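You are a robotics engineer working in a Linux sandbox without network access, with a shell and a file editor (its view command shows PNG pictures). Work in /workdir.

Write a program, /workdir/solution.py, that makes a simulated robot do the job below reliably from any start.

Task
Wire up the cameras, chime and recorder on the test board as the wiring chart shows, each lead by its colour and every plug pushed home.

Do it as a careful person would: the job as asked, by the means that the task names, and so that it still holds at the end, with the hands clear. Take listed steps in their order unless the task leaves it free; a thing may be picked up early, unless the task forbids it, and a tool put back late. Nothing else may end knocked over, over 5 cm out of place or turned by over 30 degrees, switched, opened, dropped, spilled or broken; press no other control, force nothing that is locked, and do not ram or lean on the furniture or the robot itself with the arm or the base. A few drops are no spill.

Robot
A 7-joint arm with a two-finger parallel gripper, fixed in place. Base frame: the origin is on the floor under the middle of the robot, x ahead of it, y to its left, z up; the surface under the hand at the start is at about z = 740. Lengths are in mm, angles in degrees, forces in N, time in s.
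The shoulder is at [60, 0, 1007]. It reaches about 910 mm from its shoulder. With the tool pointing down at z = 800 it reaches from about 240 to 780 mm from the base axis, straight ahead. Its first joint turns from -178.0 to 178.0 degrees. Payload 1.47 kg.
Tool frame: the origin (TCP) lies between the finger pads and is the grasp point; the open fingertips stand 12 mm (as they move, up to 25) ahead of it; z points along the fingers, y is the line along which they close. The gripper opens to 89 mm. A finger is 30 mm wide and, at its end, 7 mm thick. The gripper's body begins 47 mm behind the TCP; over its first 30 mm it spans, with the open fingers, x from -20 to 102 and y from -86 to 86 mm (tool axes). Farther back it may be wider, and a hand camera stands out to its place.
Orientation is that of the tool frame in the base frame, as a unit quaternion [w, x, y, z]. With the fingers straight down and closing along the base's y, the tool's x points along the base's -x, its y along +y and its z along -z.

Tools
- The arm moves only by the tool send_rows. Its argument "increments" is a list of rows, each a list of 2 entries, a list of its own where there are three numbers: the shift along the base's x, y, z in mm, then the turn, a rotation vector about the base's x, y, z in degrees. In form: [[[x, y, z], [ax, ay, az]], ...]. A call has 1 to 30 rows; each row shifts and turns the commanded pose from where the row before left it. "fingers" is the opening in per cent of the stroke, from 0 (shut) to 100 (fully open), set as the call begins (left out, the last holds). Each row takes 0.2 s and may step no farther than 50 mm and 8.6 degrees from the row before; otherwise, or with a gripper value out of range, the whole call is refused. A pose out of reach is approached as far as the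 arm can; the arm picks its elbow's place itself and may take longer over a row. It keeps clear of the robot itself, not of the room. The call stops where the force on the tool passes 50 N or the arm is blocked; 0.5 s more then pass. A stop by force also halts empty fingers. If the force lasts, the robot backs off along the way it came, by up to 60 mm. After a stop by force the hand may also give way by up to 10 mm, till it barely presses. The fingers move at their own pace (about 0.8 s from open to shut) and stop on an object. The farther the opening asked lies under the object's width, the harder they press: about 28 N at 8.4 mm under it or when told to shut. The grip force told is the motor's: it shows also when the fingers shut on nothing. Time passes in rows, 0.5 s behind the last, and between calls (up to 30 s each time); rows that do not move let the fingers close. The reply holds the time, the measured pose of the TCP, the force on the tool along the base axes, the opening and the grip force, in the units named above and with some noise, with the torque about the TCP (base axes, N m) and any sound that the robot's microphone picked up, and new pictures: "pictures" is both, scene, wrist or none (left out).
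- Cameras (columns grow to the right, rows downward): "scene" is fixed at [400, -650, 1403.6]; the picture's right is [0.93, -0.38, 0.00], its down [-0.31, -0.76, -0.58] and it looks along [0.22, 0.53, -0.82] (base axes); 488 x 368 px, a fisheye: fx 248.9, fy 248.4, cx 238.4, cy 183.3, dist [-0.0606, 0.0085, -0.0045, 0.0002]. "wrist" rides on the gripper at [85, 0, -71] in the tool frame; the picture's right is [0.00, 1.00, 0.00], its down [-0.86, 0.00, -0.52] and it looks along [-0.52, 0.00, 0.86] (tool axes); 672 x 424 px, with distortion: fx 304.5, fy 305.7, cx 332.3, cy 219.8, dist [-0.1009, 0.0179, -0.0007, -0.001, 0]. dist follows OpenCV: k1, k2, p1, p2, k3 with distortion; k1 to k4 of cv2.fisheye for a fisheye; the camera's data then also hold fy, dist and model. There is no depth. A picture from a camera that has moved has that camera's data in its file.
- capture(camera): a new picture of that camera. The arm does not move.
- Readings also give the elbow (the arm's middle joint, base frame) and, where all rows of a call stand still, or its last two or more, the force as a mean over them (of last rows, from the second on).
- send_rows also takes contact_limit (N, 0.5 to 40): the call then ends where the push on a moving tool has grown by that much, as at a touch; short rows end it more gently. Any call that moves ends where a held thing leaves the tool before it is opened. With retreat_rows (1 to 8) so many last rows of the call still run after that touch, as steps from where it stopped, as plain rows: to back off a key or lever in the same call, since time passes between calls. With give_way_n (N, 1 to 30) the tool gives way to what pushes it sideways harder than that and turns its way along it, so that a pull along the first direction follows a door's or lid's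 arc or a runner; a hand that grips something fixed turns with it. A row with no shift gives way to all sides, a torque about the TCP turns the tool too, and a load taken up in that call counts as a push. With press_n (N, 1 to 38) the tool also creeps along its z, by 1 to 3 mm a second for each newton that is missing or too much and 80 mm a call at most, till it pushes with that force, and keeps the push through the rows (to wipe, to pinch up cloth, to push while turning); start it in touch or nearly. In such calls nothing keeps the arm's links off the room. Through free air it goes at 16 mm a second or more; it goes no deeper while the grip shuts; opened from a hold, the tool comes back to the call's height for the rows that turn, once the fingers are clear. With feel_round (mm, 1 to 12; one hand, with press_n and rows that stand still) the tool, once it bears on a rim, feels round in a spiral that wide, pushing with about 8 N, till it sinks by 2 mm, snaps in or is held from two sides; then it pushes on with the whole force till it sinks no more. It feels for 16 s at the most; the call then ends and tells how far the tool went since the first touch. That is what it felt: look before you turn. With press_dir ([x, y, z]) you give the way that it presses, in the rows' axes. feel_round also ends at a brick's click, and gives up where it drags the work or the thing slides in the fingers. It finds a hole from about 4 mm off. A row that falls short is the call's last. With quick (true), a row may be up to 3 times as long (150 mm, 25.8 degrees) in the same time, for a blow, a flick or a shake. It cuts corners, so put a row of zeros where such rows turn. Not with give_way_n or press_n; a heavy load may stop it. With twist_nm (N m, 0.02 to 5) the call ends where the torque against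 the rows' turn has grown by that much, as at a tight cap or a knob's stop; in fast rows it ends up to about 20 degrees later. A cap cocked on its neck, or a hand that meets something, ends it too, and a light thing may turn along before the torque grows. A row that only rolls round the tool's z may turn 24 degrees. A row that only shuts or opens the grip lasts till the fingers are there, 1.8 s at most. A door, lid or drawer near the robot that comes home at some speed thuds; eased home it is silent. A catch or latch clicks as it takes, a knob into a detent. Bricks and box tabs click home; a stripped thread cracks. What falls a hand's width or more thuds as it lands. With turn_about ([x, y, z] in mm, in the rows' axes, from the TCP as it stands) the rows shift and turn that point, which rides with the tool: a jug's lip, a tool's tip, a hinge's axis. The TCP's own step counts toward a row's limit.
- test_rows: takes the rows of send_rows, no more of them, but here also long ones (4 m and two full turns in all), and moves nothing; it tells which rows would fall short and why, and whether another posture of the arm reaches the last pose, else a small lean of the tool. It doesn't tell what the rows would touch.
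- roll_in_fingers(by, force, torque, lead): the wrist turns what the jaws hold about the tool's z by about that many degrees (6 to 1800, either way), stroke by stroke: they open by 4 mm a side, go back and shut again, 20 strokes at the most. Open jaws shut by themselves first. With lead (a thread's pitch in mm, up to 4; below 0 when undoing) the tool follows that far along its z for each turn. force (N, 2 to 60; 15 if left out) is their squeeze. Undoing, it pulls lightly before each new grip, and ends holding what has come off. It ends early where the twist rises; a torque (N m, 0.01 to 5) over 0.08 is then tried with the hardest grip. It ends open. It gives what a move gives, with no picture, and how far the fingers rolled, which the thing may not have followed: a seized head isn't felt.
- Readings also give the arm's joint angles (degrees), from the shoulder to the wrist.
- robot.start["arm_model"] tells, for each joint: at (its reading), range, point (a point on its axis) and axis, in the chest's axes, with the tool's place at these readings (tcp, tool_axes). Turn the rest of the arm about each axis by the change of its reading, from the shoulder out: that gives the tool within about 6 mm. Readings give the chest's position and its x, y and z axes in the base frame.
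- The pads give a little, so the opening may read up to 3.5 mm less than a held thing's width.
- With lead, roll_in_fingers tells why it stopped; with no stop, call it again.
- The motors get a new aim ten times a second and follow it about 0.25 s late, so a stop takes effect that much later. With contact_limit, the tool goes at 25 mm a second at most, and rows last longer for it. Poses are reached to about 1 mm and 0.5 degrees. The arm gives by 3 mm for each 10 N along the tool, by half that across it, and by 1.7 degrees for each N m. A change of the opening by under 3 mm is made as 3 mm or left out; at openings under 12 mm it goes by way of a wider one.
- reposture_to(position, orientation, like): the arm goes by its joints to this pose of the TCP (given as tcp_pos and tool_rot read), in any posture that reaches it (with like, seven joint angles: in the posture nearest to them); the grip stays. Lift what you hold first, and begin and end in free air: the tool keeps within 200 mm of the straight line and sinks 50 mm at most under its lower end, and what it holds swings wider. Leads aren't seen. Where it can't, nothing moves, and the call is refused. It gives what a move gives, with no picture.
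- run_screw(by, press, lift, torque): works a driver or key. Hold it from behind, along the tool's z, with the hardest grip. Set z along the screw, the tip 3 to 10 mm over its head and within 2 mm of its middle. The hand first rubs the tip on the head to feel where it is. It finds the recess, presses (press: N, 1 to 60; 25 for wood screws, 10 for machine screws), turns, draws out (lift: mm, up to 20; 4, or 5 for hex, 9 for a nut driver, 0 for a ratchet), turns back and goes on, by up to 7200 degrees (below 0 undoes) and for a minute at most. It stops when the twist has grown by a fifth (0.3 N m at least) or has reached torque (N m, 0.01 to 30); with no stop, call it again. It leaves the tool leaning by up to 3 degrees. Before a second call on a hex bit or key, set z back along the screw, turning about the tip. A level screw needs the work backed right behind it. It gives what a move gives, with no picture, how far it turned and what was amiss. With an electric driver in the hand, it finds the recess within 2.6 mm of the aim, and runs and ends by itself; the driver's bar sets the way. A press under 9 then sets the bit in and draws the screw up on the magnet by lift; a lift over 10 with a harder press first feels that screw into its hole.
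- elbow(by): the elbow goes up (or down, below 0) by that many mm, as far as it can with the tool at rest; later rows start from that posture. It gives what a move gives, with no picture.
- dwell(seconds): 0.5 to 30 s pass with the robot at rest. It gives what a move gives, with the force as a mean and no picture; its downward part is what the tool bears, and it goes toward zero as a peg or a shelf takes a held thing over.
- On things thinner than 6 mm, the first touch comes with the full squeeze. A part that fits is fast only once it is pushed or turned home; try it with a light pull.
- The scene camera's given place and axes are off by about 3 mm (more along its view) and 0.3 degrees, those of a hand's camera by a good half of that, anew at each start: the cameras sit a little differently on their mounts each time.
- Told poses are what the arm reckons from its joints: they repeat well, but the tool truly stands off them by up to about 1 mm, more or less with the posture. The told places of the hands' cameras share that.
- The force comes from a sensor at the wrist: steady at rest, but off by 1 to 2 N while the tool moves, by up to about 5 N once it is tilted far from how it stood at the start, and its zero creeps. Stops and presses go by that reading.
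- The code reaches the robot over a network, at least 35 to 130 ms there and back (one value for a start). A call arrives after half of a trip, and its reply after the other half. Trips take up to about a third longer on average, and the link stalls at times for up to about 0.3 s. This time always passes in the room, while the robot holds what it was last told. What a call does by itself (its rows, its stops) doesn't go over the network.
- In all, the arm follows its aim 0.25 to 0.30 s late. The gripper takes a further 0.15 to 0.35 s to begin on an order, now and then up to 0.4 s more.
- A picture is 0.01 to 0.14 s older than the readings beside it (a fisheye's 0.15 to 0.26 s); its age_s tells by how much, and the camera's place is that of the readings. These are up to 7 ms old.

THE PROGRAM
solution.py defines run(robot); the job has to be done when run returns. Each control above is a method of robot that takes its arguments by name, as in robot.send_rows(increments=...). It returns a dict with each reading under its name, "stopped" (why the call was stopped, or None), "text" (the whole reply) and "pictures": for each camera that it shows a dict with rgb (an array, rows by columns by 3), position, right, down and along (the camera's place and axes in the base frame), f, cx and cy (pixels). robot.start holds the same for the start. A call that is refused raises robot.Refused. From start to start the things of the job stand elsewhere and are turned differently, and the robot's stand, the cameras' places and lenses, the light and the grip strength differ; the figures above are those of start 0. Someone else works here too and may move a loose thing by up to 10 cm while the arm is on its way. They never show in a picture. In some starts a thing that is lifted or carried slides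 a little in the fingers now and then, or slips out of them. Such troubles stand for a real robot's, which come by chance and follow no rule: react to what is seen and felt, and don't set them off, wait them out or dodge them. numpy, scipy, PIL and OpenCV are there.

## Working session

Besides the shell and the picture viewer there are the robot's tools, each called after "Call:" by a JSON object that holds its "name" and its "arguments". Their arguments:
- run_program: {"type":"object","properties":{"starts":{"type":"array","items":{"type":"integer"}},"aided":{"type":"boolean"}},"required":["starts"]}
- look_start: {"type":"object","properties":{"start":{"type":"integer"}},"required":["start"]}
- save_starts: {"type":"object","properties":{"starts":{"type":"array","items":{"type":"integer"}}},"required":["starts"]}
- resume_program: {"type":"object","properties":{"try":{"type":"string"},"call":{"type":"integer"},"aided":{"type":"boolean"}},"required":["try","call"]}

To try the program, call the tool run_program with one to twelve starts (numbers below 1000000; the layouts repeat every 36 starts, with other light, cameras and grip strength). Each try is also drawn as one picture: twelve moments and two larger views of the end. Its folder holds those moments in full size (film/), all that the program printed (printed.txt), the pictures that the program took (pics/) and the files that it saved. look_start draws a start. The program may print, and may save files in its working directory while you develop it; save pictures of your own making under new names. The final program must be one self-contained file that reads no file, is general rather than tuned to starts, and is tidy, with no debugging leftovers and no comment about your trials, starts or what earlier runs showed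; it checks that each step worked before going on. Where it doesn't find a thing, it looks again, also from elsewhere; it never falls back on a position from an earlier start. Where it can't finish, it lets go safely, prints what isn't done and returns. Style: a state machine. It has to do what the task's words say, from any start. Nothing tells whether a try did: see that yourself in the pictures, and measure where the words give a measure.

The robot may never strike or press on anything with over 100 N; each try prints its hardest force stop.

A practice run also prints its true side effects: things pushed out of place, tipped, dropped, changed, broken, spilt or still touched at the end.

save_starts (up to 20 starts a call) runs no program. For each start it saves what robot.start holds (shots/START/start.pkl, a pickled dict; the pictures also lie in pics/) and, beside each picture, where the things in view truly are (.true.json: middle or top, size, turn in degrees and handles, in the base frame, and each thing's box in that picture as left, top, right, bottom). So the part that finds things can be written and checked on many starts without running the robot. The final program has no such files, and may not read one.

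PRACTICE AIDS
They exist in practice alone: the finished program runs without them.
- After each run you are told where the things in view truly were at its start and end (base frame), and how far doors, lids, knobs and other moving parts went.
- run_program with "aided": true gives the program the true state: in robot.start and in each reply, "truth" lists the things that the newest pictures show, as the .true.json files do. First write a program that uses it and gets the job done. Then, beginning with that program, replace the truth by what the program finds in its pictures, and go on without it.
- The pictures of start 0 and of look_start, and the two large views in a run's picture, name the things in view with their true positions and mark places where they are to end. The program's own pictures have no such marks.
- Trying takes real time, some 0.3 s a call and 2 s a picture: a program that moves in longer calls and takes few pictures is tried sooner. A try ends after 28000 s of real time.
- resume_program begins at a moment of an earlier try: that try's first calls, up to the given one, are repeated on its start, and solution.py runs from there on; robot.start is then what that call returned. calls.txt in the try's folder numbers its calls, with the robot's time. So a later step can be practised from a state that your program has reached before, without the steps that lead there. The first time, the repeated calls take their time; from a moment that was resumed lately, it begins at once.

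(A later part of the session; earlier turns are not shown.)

View /workdir/tmp/a.png

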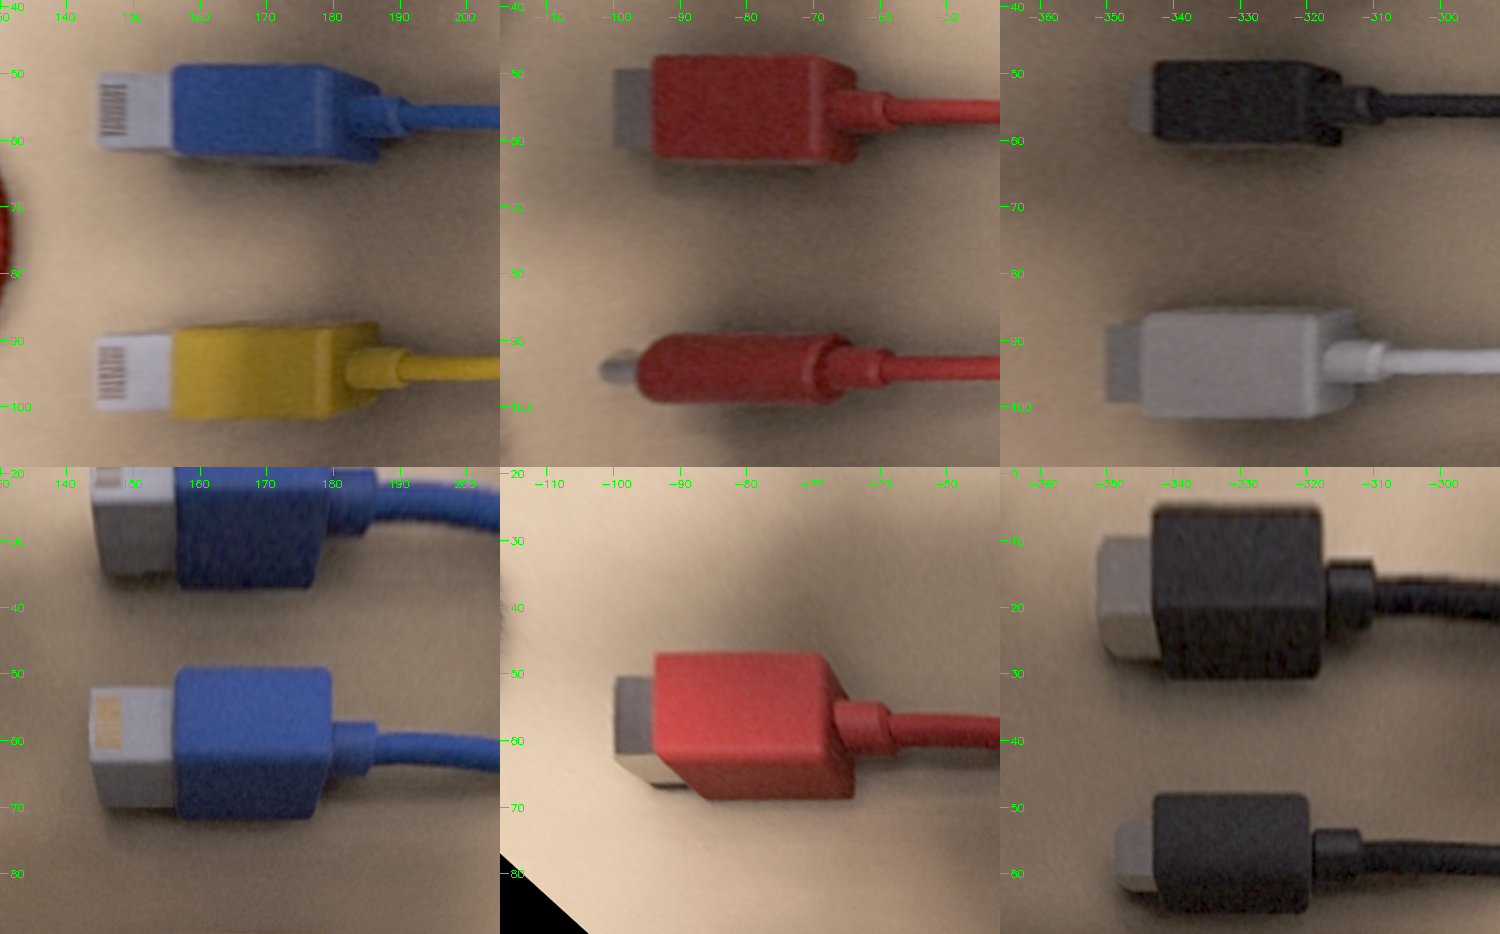

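```bash
cd /workdir
cat > exp.py <<'E'
import numpy as np, pickle, os
from scipy.spatial.transform import Rotation as Ro
np.set_printoptions(precision=2,suppress=True,linewidth=200)
def q2R(q): return Ro.from_quat([q[1],q[2],q[3],q[0]]).as_matrix()
def R2q(R):
    q=Ro.from_matrix(R).as_quat(); return [q[3],q[0],q[1],q[2]]
class X:
    def __init__(s,robot,c=(387,406,748.),yaw=-44.6):
        s.rb=robot;s.r=robot.start;s.c=np.array(c);s.B=Ro.from_euler('z',yaw,degrees=True).as_matrix()
    def ori(s,head,tilt):
        h,t=np.radians([head,tilt]);d=np.array([np.cos(h),np.sin(h),0]);up=np.array([0,0,1.])
        z=np.sin(t)*d-np.cos(t)*up;x=np.cos(t)*d+np.sin(t)*up
        return np.c_[x,np.cross(z,x),z]
    def pose(s): return s.B.T@(np.array(s.r['tcp_pos'])-s.c), s.B.T@q2R(s.r['tool_rot'])
    def show(s,tag=''):
        r=s.r;p,R=s.pose()
        extra=[l for l in r['text'].split('\n') if not l.startswith(('time','tcp_pos','tool_rot','wrist_','gripper_w','grip_f','joint','elbow','chest'))]
        print(tag,'t',r['time'],'F',p+25*R[:,2],'x',R[:,0],'f',s.B.T@r['wrist_force'],'tq',s.B.T@r['wrist_torque'],'w',r['gripper_width'],r['grip_force'],'j',np.round(r['joint angles']),r['stopped'],extra)
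    def rows(s,rows,tag='',**kw):
        if 'press_dir' in kw: kw['press_dir']=list(s.B@kw['press_dir'])
        s.r=s.rb.send_rows(increments=[[list(map(float,s.B@np.array(a,float))),list(map(float,s.B@np.array(b,float)))] for a,b in rows],**kw);s.show(tag);return s.r
    def go(s,F,R,tag='',step=30,**kw):
        p=np.array(F,float)-25*R[:,2];p0,R0=s.pose()
        rv=Ro.from_matrix(R@R0.T).as_rotvec(degrees=True)
        n=min(28,int(max(np.linalg.norm(p-p0)/step,np.linalg.norm(rv)/7))+1)
        return s.rows([[(p-p0)/n,rv/n]]*n+[[[0,0,0],[0,0,0]]]*(0 if 'contact_limit' in kw else 2),tag,**kw)
    def truth(s,key):
        for t in s.r.get('truth',[]):
            if key in t['name'] and 'plug' in t['name']: print('   ',t['name'],s.B.T@(np.array(t['centre'])-s.c),{k:v for k,v in t.items() if k not in('name','centre','box')})
Z=[[0,0,0],[0,0,0]]
E
cat > solution.py <<'E'
import sys; sys.path.insert(0,'/workdir')
from exp import *
def run(robot):
    x=X(robot)
    R=x.ori(90,0)
    x.r=robot.reposture_to(position=list(x.c+x.B@[40,-100,250]),orientation=R2q(x.B@R),like=[40,0,0,110,0,70,0]);x.show('rep')
    x.go([40,-100,200],R,pictures='wrist',fingers=20)
    for t in (0,10,20):
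        R=x.ori(90,t)
        x.go([40,-60,10],R)
        x.go([40,-60,-5],R,'touch%d'%t,step=1,contact_limit=3)
        x.rows([Z]*3)
    x.go([-50,-120,80],x.ori(90,60),pictures='wrist',fingers=100)
    x.go([-50,-60,40],x.ori(90,70),pictures='wrist')
    t=12;s,c=np.sin(np.radians(t)),np.cos(np.radians(t))
    R=x.ori(180,t)
    F=np.array([-94.5+2+15*c,-54.6,1+15*s])
    x.go(F+[0,0,90],R,pictures='wrist',fingers=32);x.truth('red')
    x.go(F+[0,0,25],R,pictures='wrist')
    x.go(F,R,step=5,pictures='wrist')
    x.rows([Z]*3,'grip',fingers=0,pictures='wrist');x.truth('red')
    x.go(F+[0,0,45],R,step=10,pictures='wrist');x.truth('red')
    R=x.ori(90,t)
    G=np.array([-30.3,60.9-2-15*c,39-4.5+F[2]])
    x.go(G+[0,-40,10],R,step=15,pictures='wrist');x.truth('red')
    x.go(G+[0,-13,0],R,step=10,pictures='wrist');x.truth('red')
    x.go(G+[0,0,0],R,'ins',step=1,contact_limit=4,pictures='wrist');x.truth('red')
    x.rows([Z]*3,'feel',press_n=20,press_dir=[0,1,0],feel_round=3,pictures='wrist');x.truth('red')
    x.rows([Z]*3,'open',fingers=30)
    p,R=x.pose()
    x.go(p+25*R[:,2]+[0,-10,50],R,pictures='wrist');x.truth('red')
    x.go([-30,-120,150],x.ori(90,30),pictures='wrist');x.truth('red')
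E
```

```text
(no output)
```

Call:
{"name": "run_program", "arguments": {"starts": [0], "aided": true}}

```text
start 0: the program ran to its end; ended at 57 s after 25 calls; force stops 0; side effects: none; picture: runs/005_start0/film.png
truly, at the start (base frame, mm): black lead middle [208.0, 534.0, 750.0]; white lead middle [152.0, 478.0, 750.0]; red lead middle [357.0, 330.0, 750.0]; red usb plug middle [290.0, 425.0, 752.0], turned 45.0 degrees; red round plug middle [262.0, 396.0, 753.0], turned 45.0 degrees; blue lead middle [563.0, 183.0, 751.0]; blue network plug middle [494.0, 279.0, 754.0], turned 45.0 degrees; blue network plug middle [466.0, 251.0, 754.0], turned 45.0 degrees; yellow lead middle [506.0, 126.0, 751.0]; yellow network plug middle [437.0, 222.0, 754.0], turned 45.0 degrees; yellow network plug middle [409.0, 194.0, 754.0], turned 45.0 degrees; test board middle [387.0, 406.0, 799.0], turned -45.0 degrees; light switch rocker middle [378.0, 802.0, 1193.0], turned to 7.0 degrees (shut -7.0, open 7.0)
truly, at the end (base frame, mm): black lead middle [214.0, 542.0, 750.0]; black usb plug middle [149.0, 638.0, 752.0], turned 44.0 degrees; black small usb plug middle [121.0, 610.0, 752.0], turned 44.0 degrees; white lead middle [158.0, 486.0, 750.0]; white usb plug middle [92.0, 582.0, 752.0], turned 44.0 degrees; white small usb plug middle [64.0, 553.0, 752.0], turned 44.0 degrees; red lead middle [375.0, 352.0, 759.0]; red usb plug middle [408.0, 471.0, 787.0], turned -45.0 degrees; red round plug middle [267.0, 406.0, 754.0], turned 43.0 degrees; blue lead middle [567.0, 188.0, 751.0]; blue network plug middle [499.0, 286.0, 754.0], turned 45.0 degrees; blue network plug middle [471.0, 258.0, 754.0], turned 44.0 degrees;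 yellow lead middle [510.0, 132.0, 751.0]; yellow network plug middle [443.0, 230.0, 754.0], turned 45.0 degrees; yellow network plug middle [414.0, 201.0, 754.0], turned 44.0 degrees; test board middle [395.0, 414.0, 799.0], turned -45.0 degrees
truly, parts that move: light switch rocker turns from -7 (shut) to 7 (open) degrees: 7 at the start, 7 to 7 on the way, 7 at the end
2.1 F [-30.26  31.28  38.96] x [-0.    0.98  0.21] f [-0.08 -0.92  0.  ] tq [ 0.13 -0.03  0.01] w 16.0 28.1 j [  87.   59.  -63.   83. -120.  -60.  151.] None ['mean force: [-0.37, -0.24, 0.08]']
    red usb plug [-30.16  34.86  39.  ] {'size': [16.0, 9.0, 43.0], 'yaw': -44.0, 'tilt': 90, 'foot_top_z': [782.0, 791.0]}
ins t 44.9 F [-29.66  38.43  38.22] x [-0.    0.98  0.2 ] f [ 0.13 -1.84 -0.2 ] tq [ 0.09 -0.01  0.  ] w 16.0 28.2 j [  86.   61.  -62.   79. -120.  -62.  152.] stopped in row 11: the force on the tool changed by as much as was asked; the commanded pose now lies on the row's line, as far along as the tool got ["stopped in row 11: the force on the tool changed by as much as was asked; the commanded pose now lies on the row's line, as far along as the tool got"]
    red usb plug [-30.11  41.93  38.  ] {'size': [16.0, 9.0, 43.0], 'yaw': -44.0, 'tilt': 89, 'foot_top_z': [782.0, 791.0]}
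feel t 51.0 F [-30.5   57.8   41.23] x [0.01 1.   0.05] f [ 0.47 -3.61 -0.2 ] tq [ 0.13 -0.04 -0.01] w 16.0 27.9 j [  67.   77.  -64.   35. -119.  -84.  171.] stopped in row 3: it sank and bears again, or is held from two sides; the commanded pose is now the measured one ['mean force: [-7.21, -7.63, 0.85]', 'the tool went since the first touch: [15.0, 16.5, 3.4]', 'heard: snap', 'stopped in row 3: it sank and bears again, or is held from two sides; the commanded pose is now the measured one']
    red usb plug [-30.69  61.03  41.  ] {'size': [16.0, 9.0, 43.0], 'yaw': -45.0, 'tilt': 81, 'foot_top_z': [781.0, 797.0]}
open t 52.6 F [-30.57  58.01  41.13] x [0.01 1.   0.05] f [-0.22 -0.78 -0.5 ] tq [ 0.11 -0.03  0.  ] w 26.8 0.1 j [  67.   77.  -64.   34. -119.  -84.  172.] None ['mean force: [-0.97, -0.85, -0.35]']
 t 54.1 F [-30.49  48.25  91.63] x [0.01 1.   0.05] f [ 0.28 -0.14 -0.2 ] tq [0.01 0.04 0.  ] w 26.8 0.0 j [  70.   71.  -65.   40. -121.  -86.  169.] None ['mean force: [-0.25, -0.5, 0.21]']
    red usb plug [-30.69  61.03  39.  ] {'size': [16.0, 9.0, 43.0], 'yaw': -45.0, 'tilt': 86, 'foot_top_z': [781.0, 793.0]}
 t 56.6 F [ -30.1  -120.11  149.88] x [-0.    0.86  0.5 ] f [-0.22 -1.2   0.3 ] tq [ 0.13 -0.04 -0.01] w 26.8 0.0 j [ 160.   28. -118.  138. -131.  -33.  143.] None ['mean force: [-1.24, -1.08, 0.45]']
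    red usb plug [-30.69  61.03  39.  ] {'size': [16.0, 9.0, 43.0], 'yaw': -45.0, 'tilt': 86, 'foot_top_z': [781.0, 793.0]}
    red round plug [-85.44 -84.26   6.  ] {'size': [11.0, 11.0, 44.0], 'yaw': 43.0, 'tilt': 90, 'foot_top_z': [748.0, 759.0]}
```

```bash
cd /workdir; cut -c1-260 runs/005_start0/printed.txt | head -36; ls runs/005_start0/pics | grep png | tr '\n' ' '
```

```text
rep t 3.3 F [  40.09 -100.62  224.8 ] x [-0.  1. -0.] f [0.  0.  0.1] tq [0. 0. 0.] w 88.8 0.0 j [ 44. -11.   2. 123.   1.  68.   1.] None []
 t 5.1 F [ 40.3  -99.83 200.7 ] x [0.01 1.   0.  ] f [-0.28  0.    0.2 ] tq [-0.01 -0.04  0.  ] w 17.9 0.0 j [ 44. -10.   3. 126.   0.  63.   2.] None ['mean force: [-0.21, 0.21, -0.18]']
 t 7.6 F [ 39.55 -59.52   9.6 ] x [-0.  1. -0.] f [-0.15 -0.56 -0.2 ] tq [ 0.08 -0.01  0.  ] w 17.9 0.1 j [ 43.  16.   4. 131.  -1.  33.   2.] None ['mean force: [-0.14, 0.02, -0.34]']
touch0 t 10.0 F [ 39.2  -59.02   3.9 ] x [-0.  1. -0.] f [-0.29 -0.42  0.  ] tq [ 0.03 -0.06 -0.01] w 17.9 0.0 j [ 43.  17.   4. 131.  -1.  32.   2.] stopped in row 9: the force on the tool changed by as much as was asked; the commanded pose now lies on the ro
 t 11.3 F [ 39.2  -59.02   3.9 ] x [-0.  1. -0.] f [-0.5  -0.35  0.1 ] tq [ 0.03 -0.08  0.  ] w 17.9 0.0 j [ 43.  17.   4. 131.  -1.  32.   2.] None ['mean force: [-0.4, 0.0, -0.03]']
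 t 12.8 F [ 40.48 -60.37   9.6 ] x [-0.    0.98  0.18] f [ 0.14 -0.43  0.1 ] tq [0.06 0.03 0.  ] w 17.9 0.0 j [ 44.  12.   3. 141.  -4.  16.   4.] None ['mean force: [-0.19, -0.24, 0.29]']
touch10 t 15.3 F [ 40.42 -59.97   3.2 ] x [-0.    0.98  0.18] f [-0.22 -1.06  0.9 ] tq [ 0.11 -0.03  0.  ] w 17.9 0.0 j [ 44.  13.   3. 141.  -4.  15.   4.] stopped in row 10: the force on the tool changed by as much as was asked; the commanded pose now lies o
 t 16.6 F [ 40.42 -59.97   3.2 ] x [-0.    0.98  0.18] f [-0.43 -0.85  0.7 ] tq [ 0.11 -0.05 -0.01] w 17.9 0.0 j [ 44.  13.   3. 141.  -4.  15.   4.] None ['mean force: [-0.71, -0.58, 0.67]']
 t 18.1 F [ 39.62 -60.17   9.26] x [0.   0.94 0.34] f [ 0.06 -0.92  0.  ] tq [0.13 0.01 0.01] w 17.9 0.1 j [ 48.  11.  -2. 149.  -8.   0.   9.] None ['mean force: [-0.57, -0.58, 0.41]']
touch20 t 20.0 F [ 39.71 -60.19   5.4 ] x [0.01 0.94 0.34] f [-0.36 -0.92 -0.3 ] tq [ 0.15 -0.05 -0.01] w 17.9 0.1 j [ 47.  12.  -2. 149.  -8.  -1.   9.] stopped in row 7: the force on the tool changed by as much as was asked; the commanded pose now lies on th
 t 21.3 F [ 39.71 -60.19   5.4 ] x [0.01 0.94 0.34] f [ 0.13 -0.99  0.  ] tq [0.13 0.01 0.01] w 17.9 0.1 j [ 47.  12.  -2. 149.  -8.  -1.   9.] None ['mean force: [-0.7, -0.47, 0.27]']
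 t 23.5 F [ -50.19 -120.03   79.65] x [-0.    0.5   0.87] f [-0.66 -2.75  0.2 ] tq [ 0.19 -0.06 -0.08] w 88.8 0.0 j [ 97.  26. -16. 171.  29. -70.  16.] None ['mean force: [-2.33, -1.51, 1.36]']
 t 25.2 F [-49.44 -60.07  39.94] x [0.   0.35 0.94] f [-1.08 -2.61  0.8 ] tq [ 0.03 -0.08 -0.14] w 88.8 0.0 j [ 91.  51. -17. 154.  26. -84.  24.] None ['mean force: [-2.33, -1.14, 0.64]']
 t 29.3 F [-78.67 -54.94  95.05] x [-0.98 -0.    0.21] f [-0.21 -0.35 -0.4 ] tq [ 0.04 -0.01  0.  ] w 29.2 0.0 j [  80.   41.  -43.   89. -137.  -66.   69.] None ['mean force: [-0.29, -0.4, 0.23]']
    red usb plug [-82.41 -54.58   4.  ] {'size': [16.0, 9.0, 43.0], 'yaw': 45.0, 'tilt': 90, 'foot_top_z': [748.0, 757.0]}
    red round plug [-81.98 -94.89   5.  ] {'size': [11.0, 11.0, 44.0], 'yaw': 45.0, 'tilt': 90, 'foot_top_z': [748.0, 759.0]}
 t 30.9 F [-77.84 -54.31  28.86] x [-0.98 -0.    0.21] f [-0.28  0.    0.  ] tq [-0.01 -0.04  0.01] w 29.2 0.1 j [  78.   46.  -39.   92. -133.  -59.   64.] None ['mean force: [-0.2, 0.29, -0.33]']
 t 33.0 F [-78.41 -55.01   4.36] x [-0.98 -0.    0.21] f [ 0.21 -0.07  0.  ] tq [0.   0.03 0.  ] w 29.2 0.0 j [  77.   48.  -37.   93. -131.  -56.   62.] None ['mean force: [-0.11, -0.13, 0.05]']
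grip t 34.7 F [-78.27 -55.01   4.36] x [-0.98 -0.    0.21] f [ 0.21 -0.21  0.2 ] tq [0.   0.03 0.  ] w 16.0 28.2 j [  77.   48.  -37.   93. -131.  -57.   62.] None ['mean force: [-0.03, -0.22, 0.17]']
    red usb plug [-82.41 -54.58   4.  ] {'size': [16.0, 9.0, 43.0], 'yaw': 45.0, 'tilt': 90, 'foot_top_z': [748.0, 757.0]}
    red round plug [-81.98 -94.89   5.  ] {'size': [11.0, 11.0, 44.0], 'yaw': 45.0, 'tilt': 90, 'foot_top_z': [748.0, 759.0]}
 t 36.7 F [-77.47 -54.75  49.5 ] x [-0.98 -0.    0.2 ] f [-0.49  0.07  0.1 ] tq [-0.02 -0.08  0.  ] w 16.0 28.0 j [  79.   44.  -41.   91. -135.  -61.   66.] None ['mean force: [-0.31, 0.07, 0.0]']
    red usb plug [-80.99 -54.59  49.  ] {'size': [16.0, 9.0, 43.0], 'yaw': 45.0, 'tilt': 89, 'foot_top_z': [793.0, 802.0]}
    red round plug [-81.98 -94.89   6.  ] {'size': [11.0, 11.0, 44.0], 'yaw': 45.0, 'tilt': 90, 'foot_top_z': [748.0, 759.0]}
 t 40.4 F [-31.31   4.91  47.77] x [-0.    0.98  0.21] f [-0.07 -0.49 -0.6 ] tq [ 0.1  -0.01  0.01] w 16.0 27.9 j [  92.   54.  -64.   92. -121.  -57.  148.] None ['mean force: [-0.18, -0.33, -0.24]']
    red usb plug [-31.76   8.    48.  ] {'size': [16.0, 9.0, 43.0], 'yaw': -44.0, 'tilt': 90, 'foot_top_z': [791.0, 800.0]}
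 t 42.1 F [-30.26  31.28  38.96] x [-0.    0.98  0.21] f [-0.08 -0.92  0.  ] tq [ 0.13 -0.03  0.01] w 16.0 28.1 j [  87.   59.  -63.   83. -120.  -60.  151.] None ['mean force: [-0.37, -0.24, 0.08]']
    red usb plug [-30.16  34.86  39.  ] {'size': [16.0, 9.0, 43.0], 'yaw': -44.0, 'tilt': 90, 'foot_top_z': [782.0, 791.0]}
ins t 44.9 F [-29.66  38.43  38.22] x [-0.    0.98  0.2 ] f [ 0.13 -1.84 -0.2 ] tq [ 0.09 -0.01  0.  ] w 16.0 28.2 j [  86.   61.  -62.   79. -120.  -62.  152.] stopped in row 11: the force on the tool changed by as much as was asked; the commanded pose now li
    red usb plug [-30.11  41.93  38.  ] {'size': [16.0, 9.0, 43.0], 'yaw': -44.0, 'tilt': 89, 'foot_top_z': [782.0, 791.0]}
feel t 51.0 F [-30.5   57.8   41.23] x [0.01 1.   0.05] f [ 0.47 -3.61 -0.2 ] tq [ 0.13 -0.04 -0.01] w 16.0 27.9 j [  67.   77.  -64.   35. -119.  -84.  171.] stopped in row 3: it sank and bears again, or is held from two sides; the commanded pose is now the m
    red usb plug [-30.69  61.03  41.  ] {'size': [16.0, 9.0, 43.0], 'yaw': -45.0, 'tilt': 81, 'foot_top_z': [781.0, 797.0]}
open t 52.6 F [-30.57  58.01  41.13] x [0.01 1.   0.05] f [-0.22 -0.78 -0.5 ] tq [ 0.11 -0.03  0.  ] w 26.8 0.1 j [  67.   77.  -64.   34. -119.  -84.  172.] None ['mean force: [-0.97, -0.85, -0.35]']
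 t 54.1 F [-30.49  48.25  91.63] x [0.01 1.   0.05] f [ 0.28 -0.14 -0.2 ] tq [0.01 0.04 0.  ] w 26.8 0.0 j [  70.   71.  -65.   40. -121.  -86.  169.] None ['mean force: [-0.25, -0.5, 0.21]']
    red usb plug [-30.69  61.03  39.  ] {'size': [16.0, 9.0, 43.0], 'yaw': -45.0, 'tilt': 86, 'foot_top_z': [781.0, 793.0]}
 t 56.6 F [ -30.1  -120.11  149.88] x [-0.    0.86  0.5 ] f [-0.22 -1.2   0.3 ] tq [ 0.13 -0.04 -0.01] w 26.8 0.0 j [ 160.   28. -118.  138. -131.  -33.  143.] None ['mean force: [-1.24, -1.08, 0.45]']
000_scene.png 000_wrist.png 002_wrist.png 015_wrist.png 017_wrist.png 018_wrist.png 020_wrist.png 021_wrist.png 022_wrist.png 024_wrist.png 025_wrist.png 027_wrist.png 028_wrist.png 029_wrist.png 032_wrist.png 033_wrist.png 
```

View /workdir/runs/005_start0/film.png

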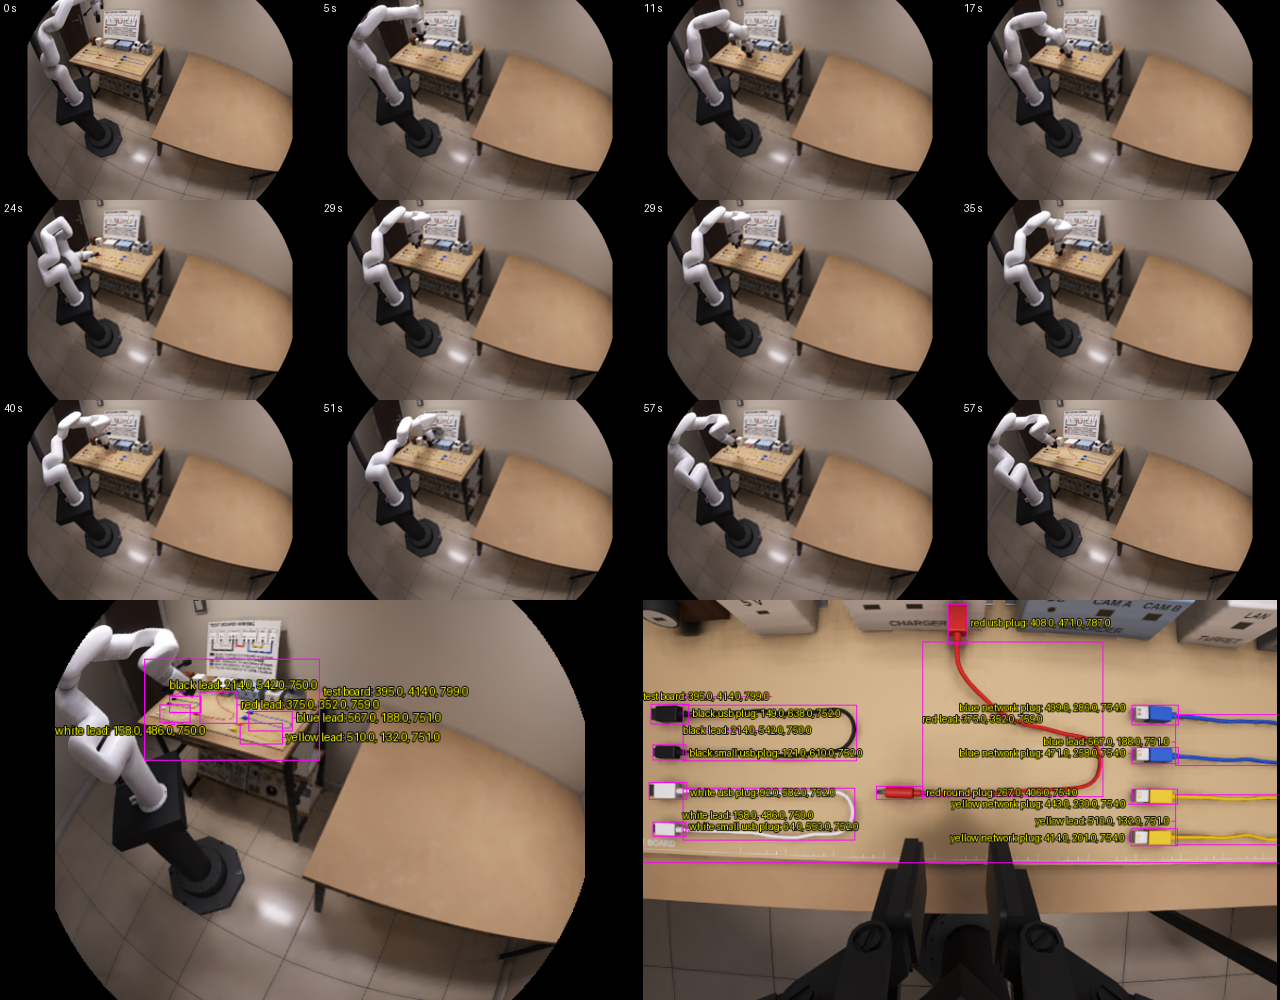

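```bash
cd /workdir
cat >> exp.py <<'E'
def fine(x,F,R,tag='fine',n=3):
    for i in range(n):
        p0,R0=x.pose();e=np.array(F)-(p0+25*R0[:,2]);rv=Ro.from_matrix(R@R0.T).as_rotvec(degrees=True)
        if np.linalg.norm(e)<0.2 and np.linalg.norm(rv)<0.2: break
        p=np.array(F,float)-25*R[:,2]
        x.rows([[p-p0,rv],Z],tag)
E
cat > solution.py <<'E'
import sys; sys.path.insert(0,'/workdir')
from exp import *
def run(robot):
    x=X(robot)
    R=x.ori(90,12)
    x.r=robot.reposture_to(position=list(x.c+x.B@[40,-100,250]),orientation=R2q(x.B@R),like=[40,0,0,110,0,70,0]);x.show('rep')
    t=12;s,c=np.sin(np.radians(t)),np.cos(np.radians(t))
    for name,front,v,h,nose,su in (('red usb',-94.5,-54.6,9,9,-30.3),('red round',-94.5,-94.8,11,9.5,50.7),('blue',156,-15.8,12,13,323),('white small',-344,-131.5,8,6,-204.1)):
        print('=====',name)
        R=x.ori(180,t)
        F=np.array([front+2+15*c,v,0.8+15*s])
        x.go(F+[0,0,100],R,fingers=32,pictures='wrist');x.truth(name)
        if name!='blue':
            for tt in x.r['truth']:
                if name in tt['name']:
                    q=x.B.T@(np.array(tt['centre'])-x.c);F[1]=q[1];F[0]=q[0]-{'red usb':21.5,'red round':22,'white small':19}[name]+nose+2+15*c
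        x.go(F+[0,0,20],R,pictures='wrist')
        x.go(F,R,step=5);fine(x,F,R)
        x.rows([Z]*3,'grip',fingers=0,pictures='wrist')
        p,R0=x.pose();F=p+25*R0[:,2]
        x.go(F+[0,0,45],R,step=10)
        R=x.ori(90,t)
        G=np.array([su,60.9-2-15*c,39-h/2+F[2]])
        x.go(G+[0,-60,20],x.ori(90,32),step=15,pictures='wrist')
        x.go(G+[0,-nose-2,0],R,step=10);fine(x,G+[0,-nose-2,0],R)
        x.rows([Z]*3,'zero',pictures='wrist');x.truth(name)
        for k in range(int(nose)+9):
            r=x.rows([[[0,1,0],[0,0,0]],Z,Z],'push%d'%k)
            if 'snap' in r['text'] or 'click' in r['text']:
                if name!='white small': break
        x.rows([Z]*3,'open',fingers=30,pictures='wrist');x.truth(name)
        p,R=x.pose()
        x.go(p+25*R[:,2]+[0,-5,50],R)
        x.go([su,-90,90],x.ori(90,30),pictures='wrist');x.truth(name)
        print([t['centre'] for t in x.r['truth'] if t['name']=='test board'])
    x.go([0,-120,250],x.ori(90,30),pictures='wrist')
E
python3 - <<'E'
import re
s=open('/workdir/exp.py').read()
s=s.replace("'j',np.round(r['joint angles']),r['stopped'],extra)","[e[:60] for e in extra if not e.startswith('mean')], 'MF',s.B.T@np.array(r.get('mean force',[0,0,0])))").replace("'f',s.B.T@r['wrist_force'],'tq',s.B.T@r['wrist_torque'],","'tq',s.B.T@r['wrist_torque'],")
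open('/workdir/exp.py','w').write(s)
E
```

```text
(no output)
```

Call:
{"name": "run_program", "arguments": {"starts": [0], "aided": true}}

```text
start 0: the program ran to its end; ended at 220 s after 137 calls; force stops 0; side effects: none; picture: runs/006_start0/film.png
truly, at the start (base frame, mm): black lead middle [208.0, 534.0, 750.0]; white lead middle [152.0, 478.0, 750.0]; red lead middle [357.0, 330.0, 750.0]; red usb plug middle [290.0, 425.0, 752.0], turned 45.0 degrees; red round plug middle [262.0, 396.0, 753.0], turned 45.0 degrees; blue lead middle [563.0, 183.0, 751.0]; blue network plug middle [494.0, 279.0, 754.0], turned 45.0 degrees; blue network plug middle [466.0, 251.0, 754.0], turned 45.0 degrees; yellow lead middle [506.0, 126.0, 751.0]; yellow network plug middle [437.0, 222.0, 754.0], turned 45.0 degrees; yellow network plug middle [409.0, 194.0, 754.0], turned 45.0 degrees; test board middle [387.0, 406.0, 799.0], turned -45.0 degrees; light switch rocker middle [378.0, 802.0, 1193.0], turned to 7.0 degrees (shut -7.0, open 7.0)
truly, at the end (base frame, mm): black lead middle [211.0, 536.0, 750.0]; black usb plug middle [144.0, 632.0, 752.0], turned 45.0 degrees; black small usb plug middle [116.0, 603.0, 752.0], turned 45.0 degrees; white lead middle [194.0, 496.0, 754.0]; white usb plug middle [92.0, 572.0, 752.0], turned 46.0 degrees; white small usb plug middle [279.0, 586.0, 780.0], turned -43.0 degrees; red lead middle [408.0, 351.0, 766.0]; red usb plug middle [406.0, 466.0, 786.0], turned -41.0 degrees; red round plug middle [463.0, 410.0, 786.0], turned -45.0 degrees; blue lead middle [598.0, 112.0, 756.0]; blue network plug middle [656.0, 218.0, 786.0], turned -45.0 degrees; blue network plug middle [516.0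, 210.0, 754.0], turned 33.0 degrees; yellow lead middle [510.0, 129.0, 751.0]; yellow network plug middle [442.0, 226.0, 754.0], turned 45.0 degrees; yellow network plug middle [414.0, 198.0, 754.0], turned 45.0 degrees; test board middle [393.0, 410.0, 799.0], turned -45.0 degrees
truly, parts that move: light switch rocker turns from -7 (shut) to 7 (open) degrees: 7 at the start, 7 to 7 on the way, 7 at the end
-203.85   37.84   38.92] x [-0.    0.98  0.2 ] tq [ 0.09 -0.05  0.  ] w 13.3 27.9 [] MF [-0.22 -0.61 -0.35]
push1 t 194.2 F [-203.85   37.84   38.92] x [-0.    0.98  0.2 ] tq [ 0.11 -0.05  0.  ] w 13.3 28.0 [] MF [-0.24 -0.64 -0.33]
push2 t 195.4 F [-203.56   39.39   38.82] x [-0.    0.98  0.2 ] tq [0.09 0.02 0.01] w 13.3 27.8 [] MF [ 0.02 -0.49 -0.34]
push3 t 196.7 F [-203.76   40.31   38.82] x [-0.    0.98  0.2 ] tq [ 0.01 -0.01  0.01] w 13.3 27.8 [] MF [-0.15 -0.23 -0.29]
push4 t 197.9 F [-204.03   40.77   38.2 ] x [-0.    0.98  0.2 ] tq [ 0.02 -0.02  0.  ] w 13.3 27.6 [] MF [ 0.06 -1.23 -0.92]
push5 t 199.2 F [-204.05   41.43   38.39] x [-0.01  0.98  0.2 ] tq [-0.07  0.    0.03] w 13.3 28.2 [] MF [-0.46 -2.24 -2.07]
push6 t 200.4 F [-203.71   42.3    38.48] x [-0.01  0.98  0.2 ] tq [-0.06 -0.06  0.  ] w 13.3 28.4 [] MF [-0.36 -4.22 -1.75]
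push7 t 201.7 F [-203.66   42.57   38.48] x [-0.01  0.98  0.19] tq [-0.11 -0.03  0.  ] w 13.3 27.1 [] MF [ 0.01 -5.32 -1.38]
push8 t 202.9 F [-203.66   42.71   38.48] x [-0.01  0.98  0.19] tq [-0.14 -0.01  0.  ] w 13.3 27.9 [] MF [ 0.2  -6.17 -1.04]
push9 t 204.2 F [-203.7    42.86   38.57] x [-0.    0.98  0.19] tq [-0.15 -0.06 -0.02] w 13.3 27.7 [] MF [ 1.31 -8.58 -0.13]
push10 t 205.4 F [-203.83   43.71   38.67] x [-0.    0.98  0.19] tq [-0.11 -0.05 -0.04] w 12.7 28.2 [] MF [ 1.95 -9.81  0.38]
push11 t 206.7 F [-203.81   44.93   38.67] x [-0.01  0.98  0.19] tq [-0.14 -0.11 -0.03] w 12.7 28.0 [] MF [ 0.78 -9.76  0.07]
push12 t 208.0 F [-203.85   45.5    38.46] x [-0.01  0.98  0.19] tq [-0.16 -0.08 -0.02] w 12.7 27.7 [] MF [  1.01 -10.07   0.4 ]
push13 t 209.2 F [-203.84   45.92   38.46] x [-0.01  0.98  0.19] tq [-0.16 -0.1  -0.03] w 12.7 28.1 [] MF [  1.2  -10.78   0.77]
push14 t 210.5 F [-203.79   47.9    38.47] x [-0.01  0.98  0.19] tq [-0.09 -0.06 -0.02] w 12.7 27.8 [] MF [ 0.98 -9.23  0.26]
open t 213.2 F [-203.69   47.9    38.36] x [-0.01  0.98  0.19] tq [ 0.13 -0.05  0.  ] w 26.8 0.0 [] MF [-0.26 -1.1  -0.3 ]
 t 214.7 F [-203.53   45.86   89.63] x [-0.    0.98  0.21] tq [-0.   -0.03  0.01] w 26.8 0.1 [] MF [-0.09 -0.38  0.28]
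 t 216.7 F [-204.78  -90.15   88.71] x [0.   0.87 0.5 ] tq [ 0.08 -0.01  0.01] w 26.8 0.1 [] MF [ 0.44 -1.43  0.21]
    white small usb plug [-203.29   52.33   32.  ] {'size': [13.0, 8.0, 38.0], 'yaw': -43.0, 'tilt': 109, 'foot_top_z': [769.0, 790.0]}
[[393.0, 410.0, 799.0]]
 t 219.6 F [  -0.33 -119.35  250.36] x [-0.    0.87  0.5 ] tq [0.17 0.06 0.05] w 26.8 0.1 [] MF [ 0.42 -1.61  0.18]
```

```bash
cd /workdir; sed -E 's/ x \[[^]]*\]//; s/ t [0-9.]+ / /; s/ +/ /g; s/.size.: [^]]*\], //; s/ w [0-9.]+ [0-9.]+//; s/ \[\] / /' runs/006_start0/printed.txt | grep -v "^ F" | head -105 | cut -c1-130;  ls runs/006_start0/pics | grep png | tr '\n' ' '
```

```text
rep F [ 40.73 -95. 225.05] tq [0.03 0.01 0. ] MF [0. 0. 0.]
===== red usb
 red usb plug [-82.41 -54.58 4. ] {'yaw': 45.0, 'tilt': 90, 'foot_top_z': [748.0, 757.0]}
fine F [-78.48 -54.31 3.73] tq [-0.02 0.05 0. ] MF [0. 0. 0.]
fine F [-78.74 -54.28 4.74] tq [ 0.02 0.06 -0.01] MF [0. 0. 0.]
fine F [-77.37 -55.19 3.78] tq [-0.04 -0.02 0. ] MF [0. 0. 0.]
grip F [-77.37 -55.19 3.78] tq [-0.05 -0.02 0.01] MF [-0.16 0.23 -0.07]
fine F [-30.03 32.4 37.96] tq [ 0.08 -0.01 0. ] MF [0. 0. 0.]
fine F [-29.99 33.4 37.93] tq [0.05 0.04 0.01] MF [0. 0. 0.]
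fine F [-30.28 33.33 38.87] tq [0.07 0.03 0.01] MF [0. 0. 0.]
zero F [-30.28 33.33 38.87] tq [0.04 0.02 0.01] MF [ 0.17 -0.51 0.1 ]
 red usb plug [-30.14 37.69 40. ] {'yaw': -44.0, 'tilt': 90, 'foot_top_z': [783.0, 792.0]}
push0 F [-30.56 34.18 38.77] tq [0.13 0.01 0.01] MF [ 0.12 -0.74 -0.01]
push1 F [-30.97 35.31 38.57] tq [0.12 0.02 0.01] MF [ 0.12 -0.81 0.06]
push2 F [-30.35 35.79 37.64] tq [ 0.04 -0.04 0. ] MF [-0.05 -2.4 -1.82]
push3 F [-30.27 36.71 37.54] tq [-0.01 -0.01 0. ] MF [-0.12 -3.52 -2.87]
push4 F [-30.48 37.77 37.74] tq [-0.04 -0.04 -0.01] MF [ 0.31 -4.49 -2.45]
push5 F [-30.19 38.33 37.44] tq [-0.03 0. 0.01] MF [-0.18 -5.89 -1.73]
push6 F [-30.09 38.48 37.43] tq [-0.05 0.04 0.03] MF [-0.36 -7.01 -1.15]
push7 F [-30.04 38.79 37.52] tq [-0.04 -0.02 0.01] MF [-0.13 -9.05 -0.08]
push8 F [-29.9 38.65 37.72] tq [-0.07 -0.01 0.01] MF [-0.23 -9.59 0.12]
push9 F [-29.97 40.13 37.7 ] tq [-0.13 -0.01 0.01] MF [ 0.32 -10.25 0.5 ]
push10 F [-29.98 40.23 37.69] tq [-0.14 0. 0. ] MF [ 0.44 -11.13 0.92]
push11 F [-29.89 40.61 37.69] tq [-0.13 -0.02 -0.01] MF [ 0.82 -13.04 1.53]
push12 F [-29.81 40.87 37.88] tq [-0.13 0. 0.01] MF [ 0.08 -14.32 1.91]
push13 F [-29.8 44.47 37.71] tq [-0.06 -0.05 -0.01] ['heard: snap'] MF [ 0.49 -9.05 -0.58]
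open F [-29.82 44.42 37.7 ] tq [0.12 0.01 0. ] MF [-0.06 -0.94 -0.55]
 red usb plug [-30.06 49. 38. ] {'yaw': -44.0, 'tilt': 89, 'foot_top_z': [781.0, 791.0]}
 red usb plug [-30.06 49. 38. ] {'yaw': -44.0, 'tilt': 89, 'foot_top_z': [781.0, 791.0]}
[[388.0, 406.0, 799.0]]
===== red round
 red round plug [-82.69 -95.59 6. ] {'yaw': 45.0, 'tilt': 90, 'foot_top_z': [748.0, 759.0]}
fine F [-78.32 -95.56 4.14] tq [0. 0.01 0. ] MF [0. 0. 0.]
fine F [-78.74 -94.85 4.34] tq [ 0.04 0.06 -0.01] MF [0. 0. 0.]
fine F [-78.78 -95.68 3.29] tq [ 0.04 -0.01 -0.01] MF [0. 0. 0.]
grip F [-78.78 -95.68 3.29] tq [ 0.08 0.02 -0.01] MF [-0.19 -0.36 0.15]
fine F [50.33 32.77 36.76] tq [ 0.13 -0.03 0. ] MF [0. 0. 0.]
fine F [50.41 32.71 36.82] tq [ 0.11 -0.03 0. ] MF [0. 0. 0.]
fine F [50.27 32.71 36.72] tq [0.08 0.02 0.01] MF [0. 0. 0.]
zero F [50.34 32.64 36.72] tq [0.11 0.03 0.01] MF [ 0.05 -0.63 -0.26]
 red round plug [50.46 37.13 39. ] {'yaw': -44.0, 'tilt': 89, 'foot_top_z': [781.0, 792.0]}
push0 F [51.55 32.99 36.62] tq [0.09 0.02 0. ] MF [ 0.1 -0.56 -0.31]
push1 F [51.13 33.98 36.52] tq [ 0.11 -0.05 0. ] MF [-0.26 -0.59 -0.47]
push2 F [50.61 35.08 36.45] tq [0.08 0.02 0. ] MF [-0.14 -0.56 -0.4 ]
push3 F [51.2 36.15 36.16] tq [0.09 0.06 0.03] MF [-0.14 -1.51 -0.02]
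push4 F [51.14 36.63 36.14] tq [0.06 0.03 0.01] MF [ 0.58 -2.48 0.04]
push5 F [51.15 37.48 36.34] tq [ 0.04 0.01 -0.01] MF [ 0.38 -3.67 0.44]
push6 F [51.23 38.16 36.64] tq [0.04 0.04 0.01] MF [ 0.3 -5.09 0.9 ]
push7 F [51.23 38.59 36.64] tq [0.02 0.05 0.02] MF [ 0.25 -5.86 1.31]
push8 F [51.07 38.78 36.43] tq [-0.03 0.09 0.02] MF [ 0.38 -8.36 2.43]
push9 F [51.15 39.7 36.53] tq [ 0.01 -0.03 -0.01] MF [ 0.31 -7.56 1.94]
push10 F [51.18 40.06 36.62] tq [-0.06 0. 0. ] MF [ 0.3 -9.05 2.7 ]
push11 F [51.05 40.67 36.41] tq [-0.06 0.02 0.02] MF [ -0.46 -11.35 3.97]
push12 F [51.12 40.88 36.41] tq [-0.07 0.03 0.02] MF [ -0.64 -12.23 4.31]
push13 F [51.17 41.42 36.09] tq [-0.08 -0.01 0.01] MF [ -0.49 -14.02 4.54]
push14 F [51.17 41.42 36.09] tq [-0.05 0.04 0.02] MF [ -0.44 -14.27 4.42]
push15 F [51.1 44.81 35.8 ] tq [-0.08 0. 0. ] ['heard: snap'] MF [ -0.86 -12.04 2.71]
open F [51.03 44.88 35.8 ] tq [0.06 0.02 0.01] MF [ 0.09 -0.55 0.22]
 red round plug [51.26 49.14 38. ] {'yaw': -44.0, 'tilt': 90, 'foot_top_z': [780.0, 792.0]}
 red round plug [51.26 49.14 38. ] {'yaw': -44.0, 'tilt': 90, 'foot_top_z': [780.0, 792.0]}
[[388.0, 406.0, 799.0]]
===== blue
 blue network plug [165.36 -15.3 6. ] {'yaw': 45.0, 'tilt': 90, 'foot_top_z': [748.0, 760.0]}
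 blue network plug [165.08 -54.89 6. ] {'yaw': 45.0, 'tilt': 90, 'foot_top_z': [748.0, 760.0]}
fine F [172.17 -15.51 3.73] tq [0.01 0.01 0. ] MF [0. 0. 0.]
fine F [172.41 -16.52 3.64] tq [-0.02 -0.01 0.01] MF [0. 0. 0.]
fine F [173.05 -15.04 4.64] tq [ 0.01 -0. 0. ] MF [0. 0. 0.]
grip F [172.96 -15.09 4.66] tq [-0.02 0.02 0. ] MF [-0.27 0.14 0.49]
fine F [322.12 29.3 38.11] tq [0.08 0.01 0.01] MF [0. 0. 0.]
fine F [323.41 29.87 37.47] tq [ 0.07 -0. 0.01] MF [0. 0. 0.]
fine F [323.55 29.09 37.93] tq [ 0.1 -0.04 0. ] MF [0. 0. 0.]
zero F [323.41 28.95 37.93] tq [0.12 0.02 0.01] MF [ 0.21 -0.88 0.08]
 blue network plug [323.41 36.63 39. ] {'yaw': -45.0, 'tilt': 89, 'foot_top_z': [781.0, 794.0]}
 blue network plug [228.71 -56.75 6. ] {'yaw': 34.0, 'tilt': 90, 'foot_top_z': [748.0, 760.0]}
push0 F [323.27 29.8 37.73] tq [0.01 0.03 0.02] MF [ 0.17 -0.4 0.19]
push1 F [323.35 30.72 37.93] tq [ 0.14 -0. 0.01] MF [-0.15 -0.77 0.14]
push2 F [323.64 31.85 37.33] tq [0.03 0.01 0.01] MF [ 0.04 -0.23 0.04]
push3 F [323.15 32.77 37.23] tq [0.06 0.01 0.01] MF [-0.02 -0.53 -0.37]
push4 F [322.9 33.17 37.11] tq [-0.07 0.04 0.02] MF [ 0.25 -1.21 -2.08]
push5 F [322.98 33.95 37.21] tq [-0.1 0.04 0.04] MF [-0.72 -2.53 -2.52]
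push6 F [322.99 34.66 37.21] tq [-0.09 0.04 0.06] MF [-1.27 -3.94 -1.74]
push7 F [322.9 35.11 37.3 ] tq [-0.09 0.01 0.03] MF [-1.06 -5.34 -1.44]
push8 F [322.98 35.32 37.3 ] tq [-0.11 0.01 0.03] MF [-1. -5.9 -1.38]
push9 F [322.94 37.98 37.01] tq [-0.06 0.09 0.06] MF [-1.12 -4.42 -1.02]
push10 F [322.9 38.18 37.09] tq [-0.12 0.09 0.06] MF [-0.92 -5.42 -1.61]
push11 F [322.9 38.18 37.09] tq [-0.13 0.09 0.06] MF [-0.89 -5.56 -1.57]
push12 F [323.01 38.65 37.47] tq [-0.16 0.09 0.09] MF [-2.16 -8. -0.58]
push13 F [323.2 40.01 37.49] tq [-0.09 0.05 0.07] MF [-2.26 -9.56 1.4 ]
push14 F [323.27 40.08 37.49] tq [-0.11 0.08 0.08] MF [-2.12 -9.5 1.27]
push15 F [323.3 41.82 37. ] tq [-0.12 0.09 0.08] MF [-1.7 -8.82 1.56]
push16 F [323.34 42.79 37.38] tq [-0.16 0.04 0.07] MF [-1.91 -8.91 0.49]
push17 F [323.41 42.87 37.38] tq [-0.13 0.05 0.08] MF [-1.94 -8.75 0.42]
push18 F [323.72 44.75 37.29] tq [-0.15 0.13 0.1 ] MF [-1.98 -8.34 0.74]
push19 F [323.68 45.04 37.38] tq [-0.18 0.1 0.08] MF [-1.51 -9.24 -0.09]
push20 F [323.51 46.75 37.08] tq [-0.15 0.09 0.1 ] MF [-2.3 -8.72 0.81]
push21 F [323.49 47.09 37.18] tq [-0.16 0.04 0.07] MF [-1.71 -9.52 0.19]
open F [323.54 46.97 37.27] tq [ 0.03 -0.01 0. ] MF [-0.05 -0.47 -0.33]
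 blue network plug [230.17 -51.11 6. ] {'yaw': 34.0, 'tilt': 90, 'foot_top_z': [748.0, 760.0]}
 blue network plug [324.24 54.31 38. ] {'yaw': -45.0, 'tilt': 91, 'foot_top_z': [779.0, 792.0]}
 blue network plug [230.17 -51.11 6. ] {'yaw': 34.0, 'tilt': 90, 'foot_top_z': [748.0, 760.0]}
[[391.0, 408.0, 799.0]]
===== white small
 white small usb plug [-330.45 -133.46 4. ] {'yaw': 45.0, 'tilt': 90, 'foot_top_z': [748.0, 756.0]}
fine F [-326.78 -133.7 4.04] tq [-0.05 -0.06 0.01] MF [0. 0. 0.]
fine F [-326.85 -133.63 4.04] tq [-0.01 -0.01 0. ] MF [0. 0. 0.]
000_scene.png 000_wrist.png 002_wrist.png 004_wrist.png 010_wrist.png 012_wrist.png 019_wrist.png 037_wrist.png 040_wrist.png 041_wrist.png 043_wrist.png 049_wrist.png 051_wrist.png 058_wrist.png 079_wrist.png 081_wrist.png 083_wrist.png 084_wrist.png 090_wrist.png 093_wrist.png 099_wrist.png 126_wrist.png 128_wrist.png 129_wrist.png 131_wrist.png 136_wrist.png 139_wrist.png 145_wrist.png 162_wrist.png 165_wrist.png 166_wrist.png 
```

```bash
cd /workdir
sed -E 's/ x \[[^]]*\]//; s/ t [0-9.]+ / /; s/ +/ /g; s/.size.: [^]]*\], //; s/ \[\] / /' runs/006_start0/printed.txt | grep -E "^(grip|zero| white)" | cut -c1-130
cat > solution.py <<'E'
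import sys; sys.path.insert(0,'/workdir')
from exp import *
def run(robot):
    x=X(robot)
    R=x.ori(90,20)
    x.r=robot.reposture_to(position=list(x.c+x.B@[40,-100,250]),orientation=R2q(x.B@R),like=[40,0,0,110,0,70,0]);x.show('rep')
    def board(): print('BOARD',[(x.B.T@(np.array(t['centre'])-x.c),t['yaw']) for t in x.r['truth'] if t['name']=='test board'])
    for u in (-250,0,250):
        x.go([u,90,150],x.ori(90,20),pictures='wrist',fingers=0);board()
    x.go([250,0,150],x.ori(90,12))
    for u,n in ((10-60,18),(323,8),(-204,8),(120,4)):
        x.go([u,0,100],x.ori(90,12))
        x.go([u,30,20],x.ori(90,12))
        x.go([u,65,20],x.ori(90,12),'touch',step=1,contact_limit=5)
        for k in range(n):
            r=x.rows([[[0,2,0],[0,0,0]],Z,Z],'push%d'%k)
            if np.linalg.norm(r['mean force'])>28: break
        x.go([u,10,20],x.ori(90,12))
        x.go([u,0,130],x.ori(90,20),pictures='wrist');board()
    for u in (250,0,-250):
        x.go([u,90,150],x.ori(90,20),pictures='wrist',fingers=0);board()
E
```

```text
grip F [-77.37 -55.19 3.78] tq [-0.05 -0.02 0.01] w 16.0 27.7 MF [-0.16 0.23 -0.07]
zero F [-30.28 33.33 38.87] tq [0.04 0.02 0.01] w 16.0 27.7 MF [ 0.17 -0.51 0.1 ]
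grip F [-78.78 -95.68 3.29] tq [ 0.08 0.02 -0.01] w 10.8 27.9 MF [-0.19 -0.36 0.15]
zero F [50.34 32.64 36.72] tq [0.11 0.03 0.01] w 10.8 28.0 MF [ 0.05 -0.63 -0.26]
grip F [172.96 -15.09 4.66] tq [-0.02 0.02 0. ] w 14.0 27.8 MF [-0.27 0.14 0.49]
zero F [323.41 28.95 37.93] tq [0.12 0.02 0.01] w 14.0 27.6 MF [ 0.21 -0.88 0.08]
 white small usb plug [-330.45 -133.46 4. ] {'yaw': 45.0, 'tilt': 90, 'foot_top_z': [748.0, 756.0]}
grip F [-327.17 -133.1 4.23] tq [-0.01 -0.03 0.01] w 13.3 28.1 MF [-0.16 -0.03 -0.07]
zero F [-204.49 36.64 39.02] tq [ 0.08 -0.03 0.01] w 13.3 27.6 MF [ 0.01 -0.58 -0.48]
 white small usb plug [-204.08 40.32 39. ] {'yaw': -44.0, 'tilt': 90, 'foot_top_z': [783.0, 791.0]}
 white small usb plug [-203.29 52.33 32. ] {'yaw': -43.0, 'tilt': 109, 'foot_top_z': [769.0, 790.0]}
```

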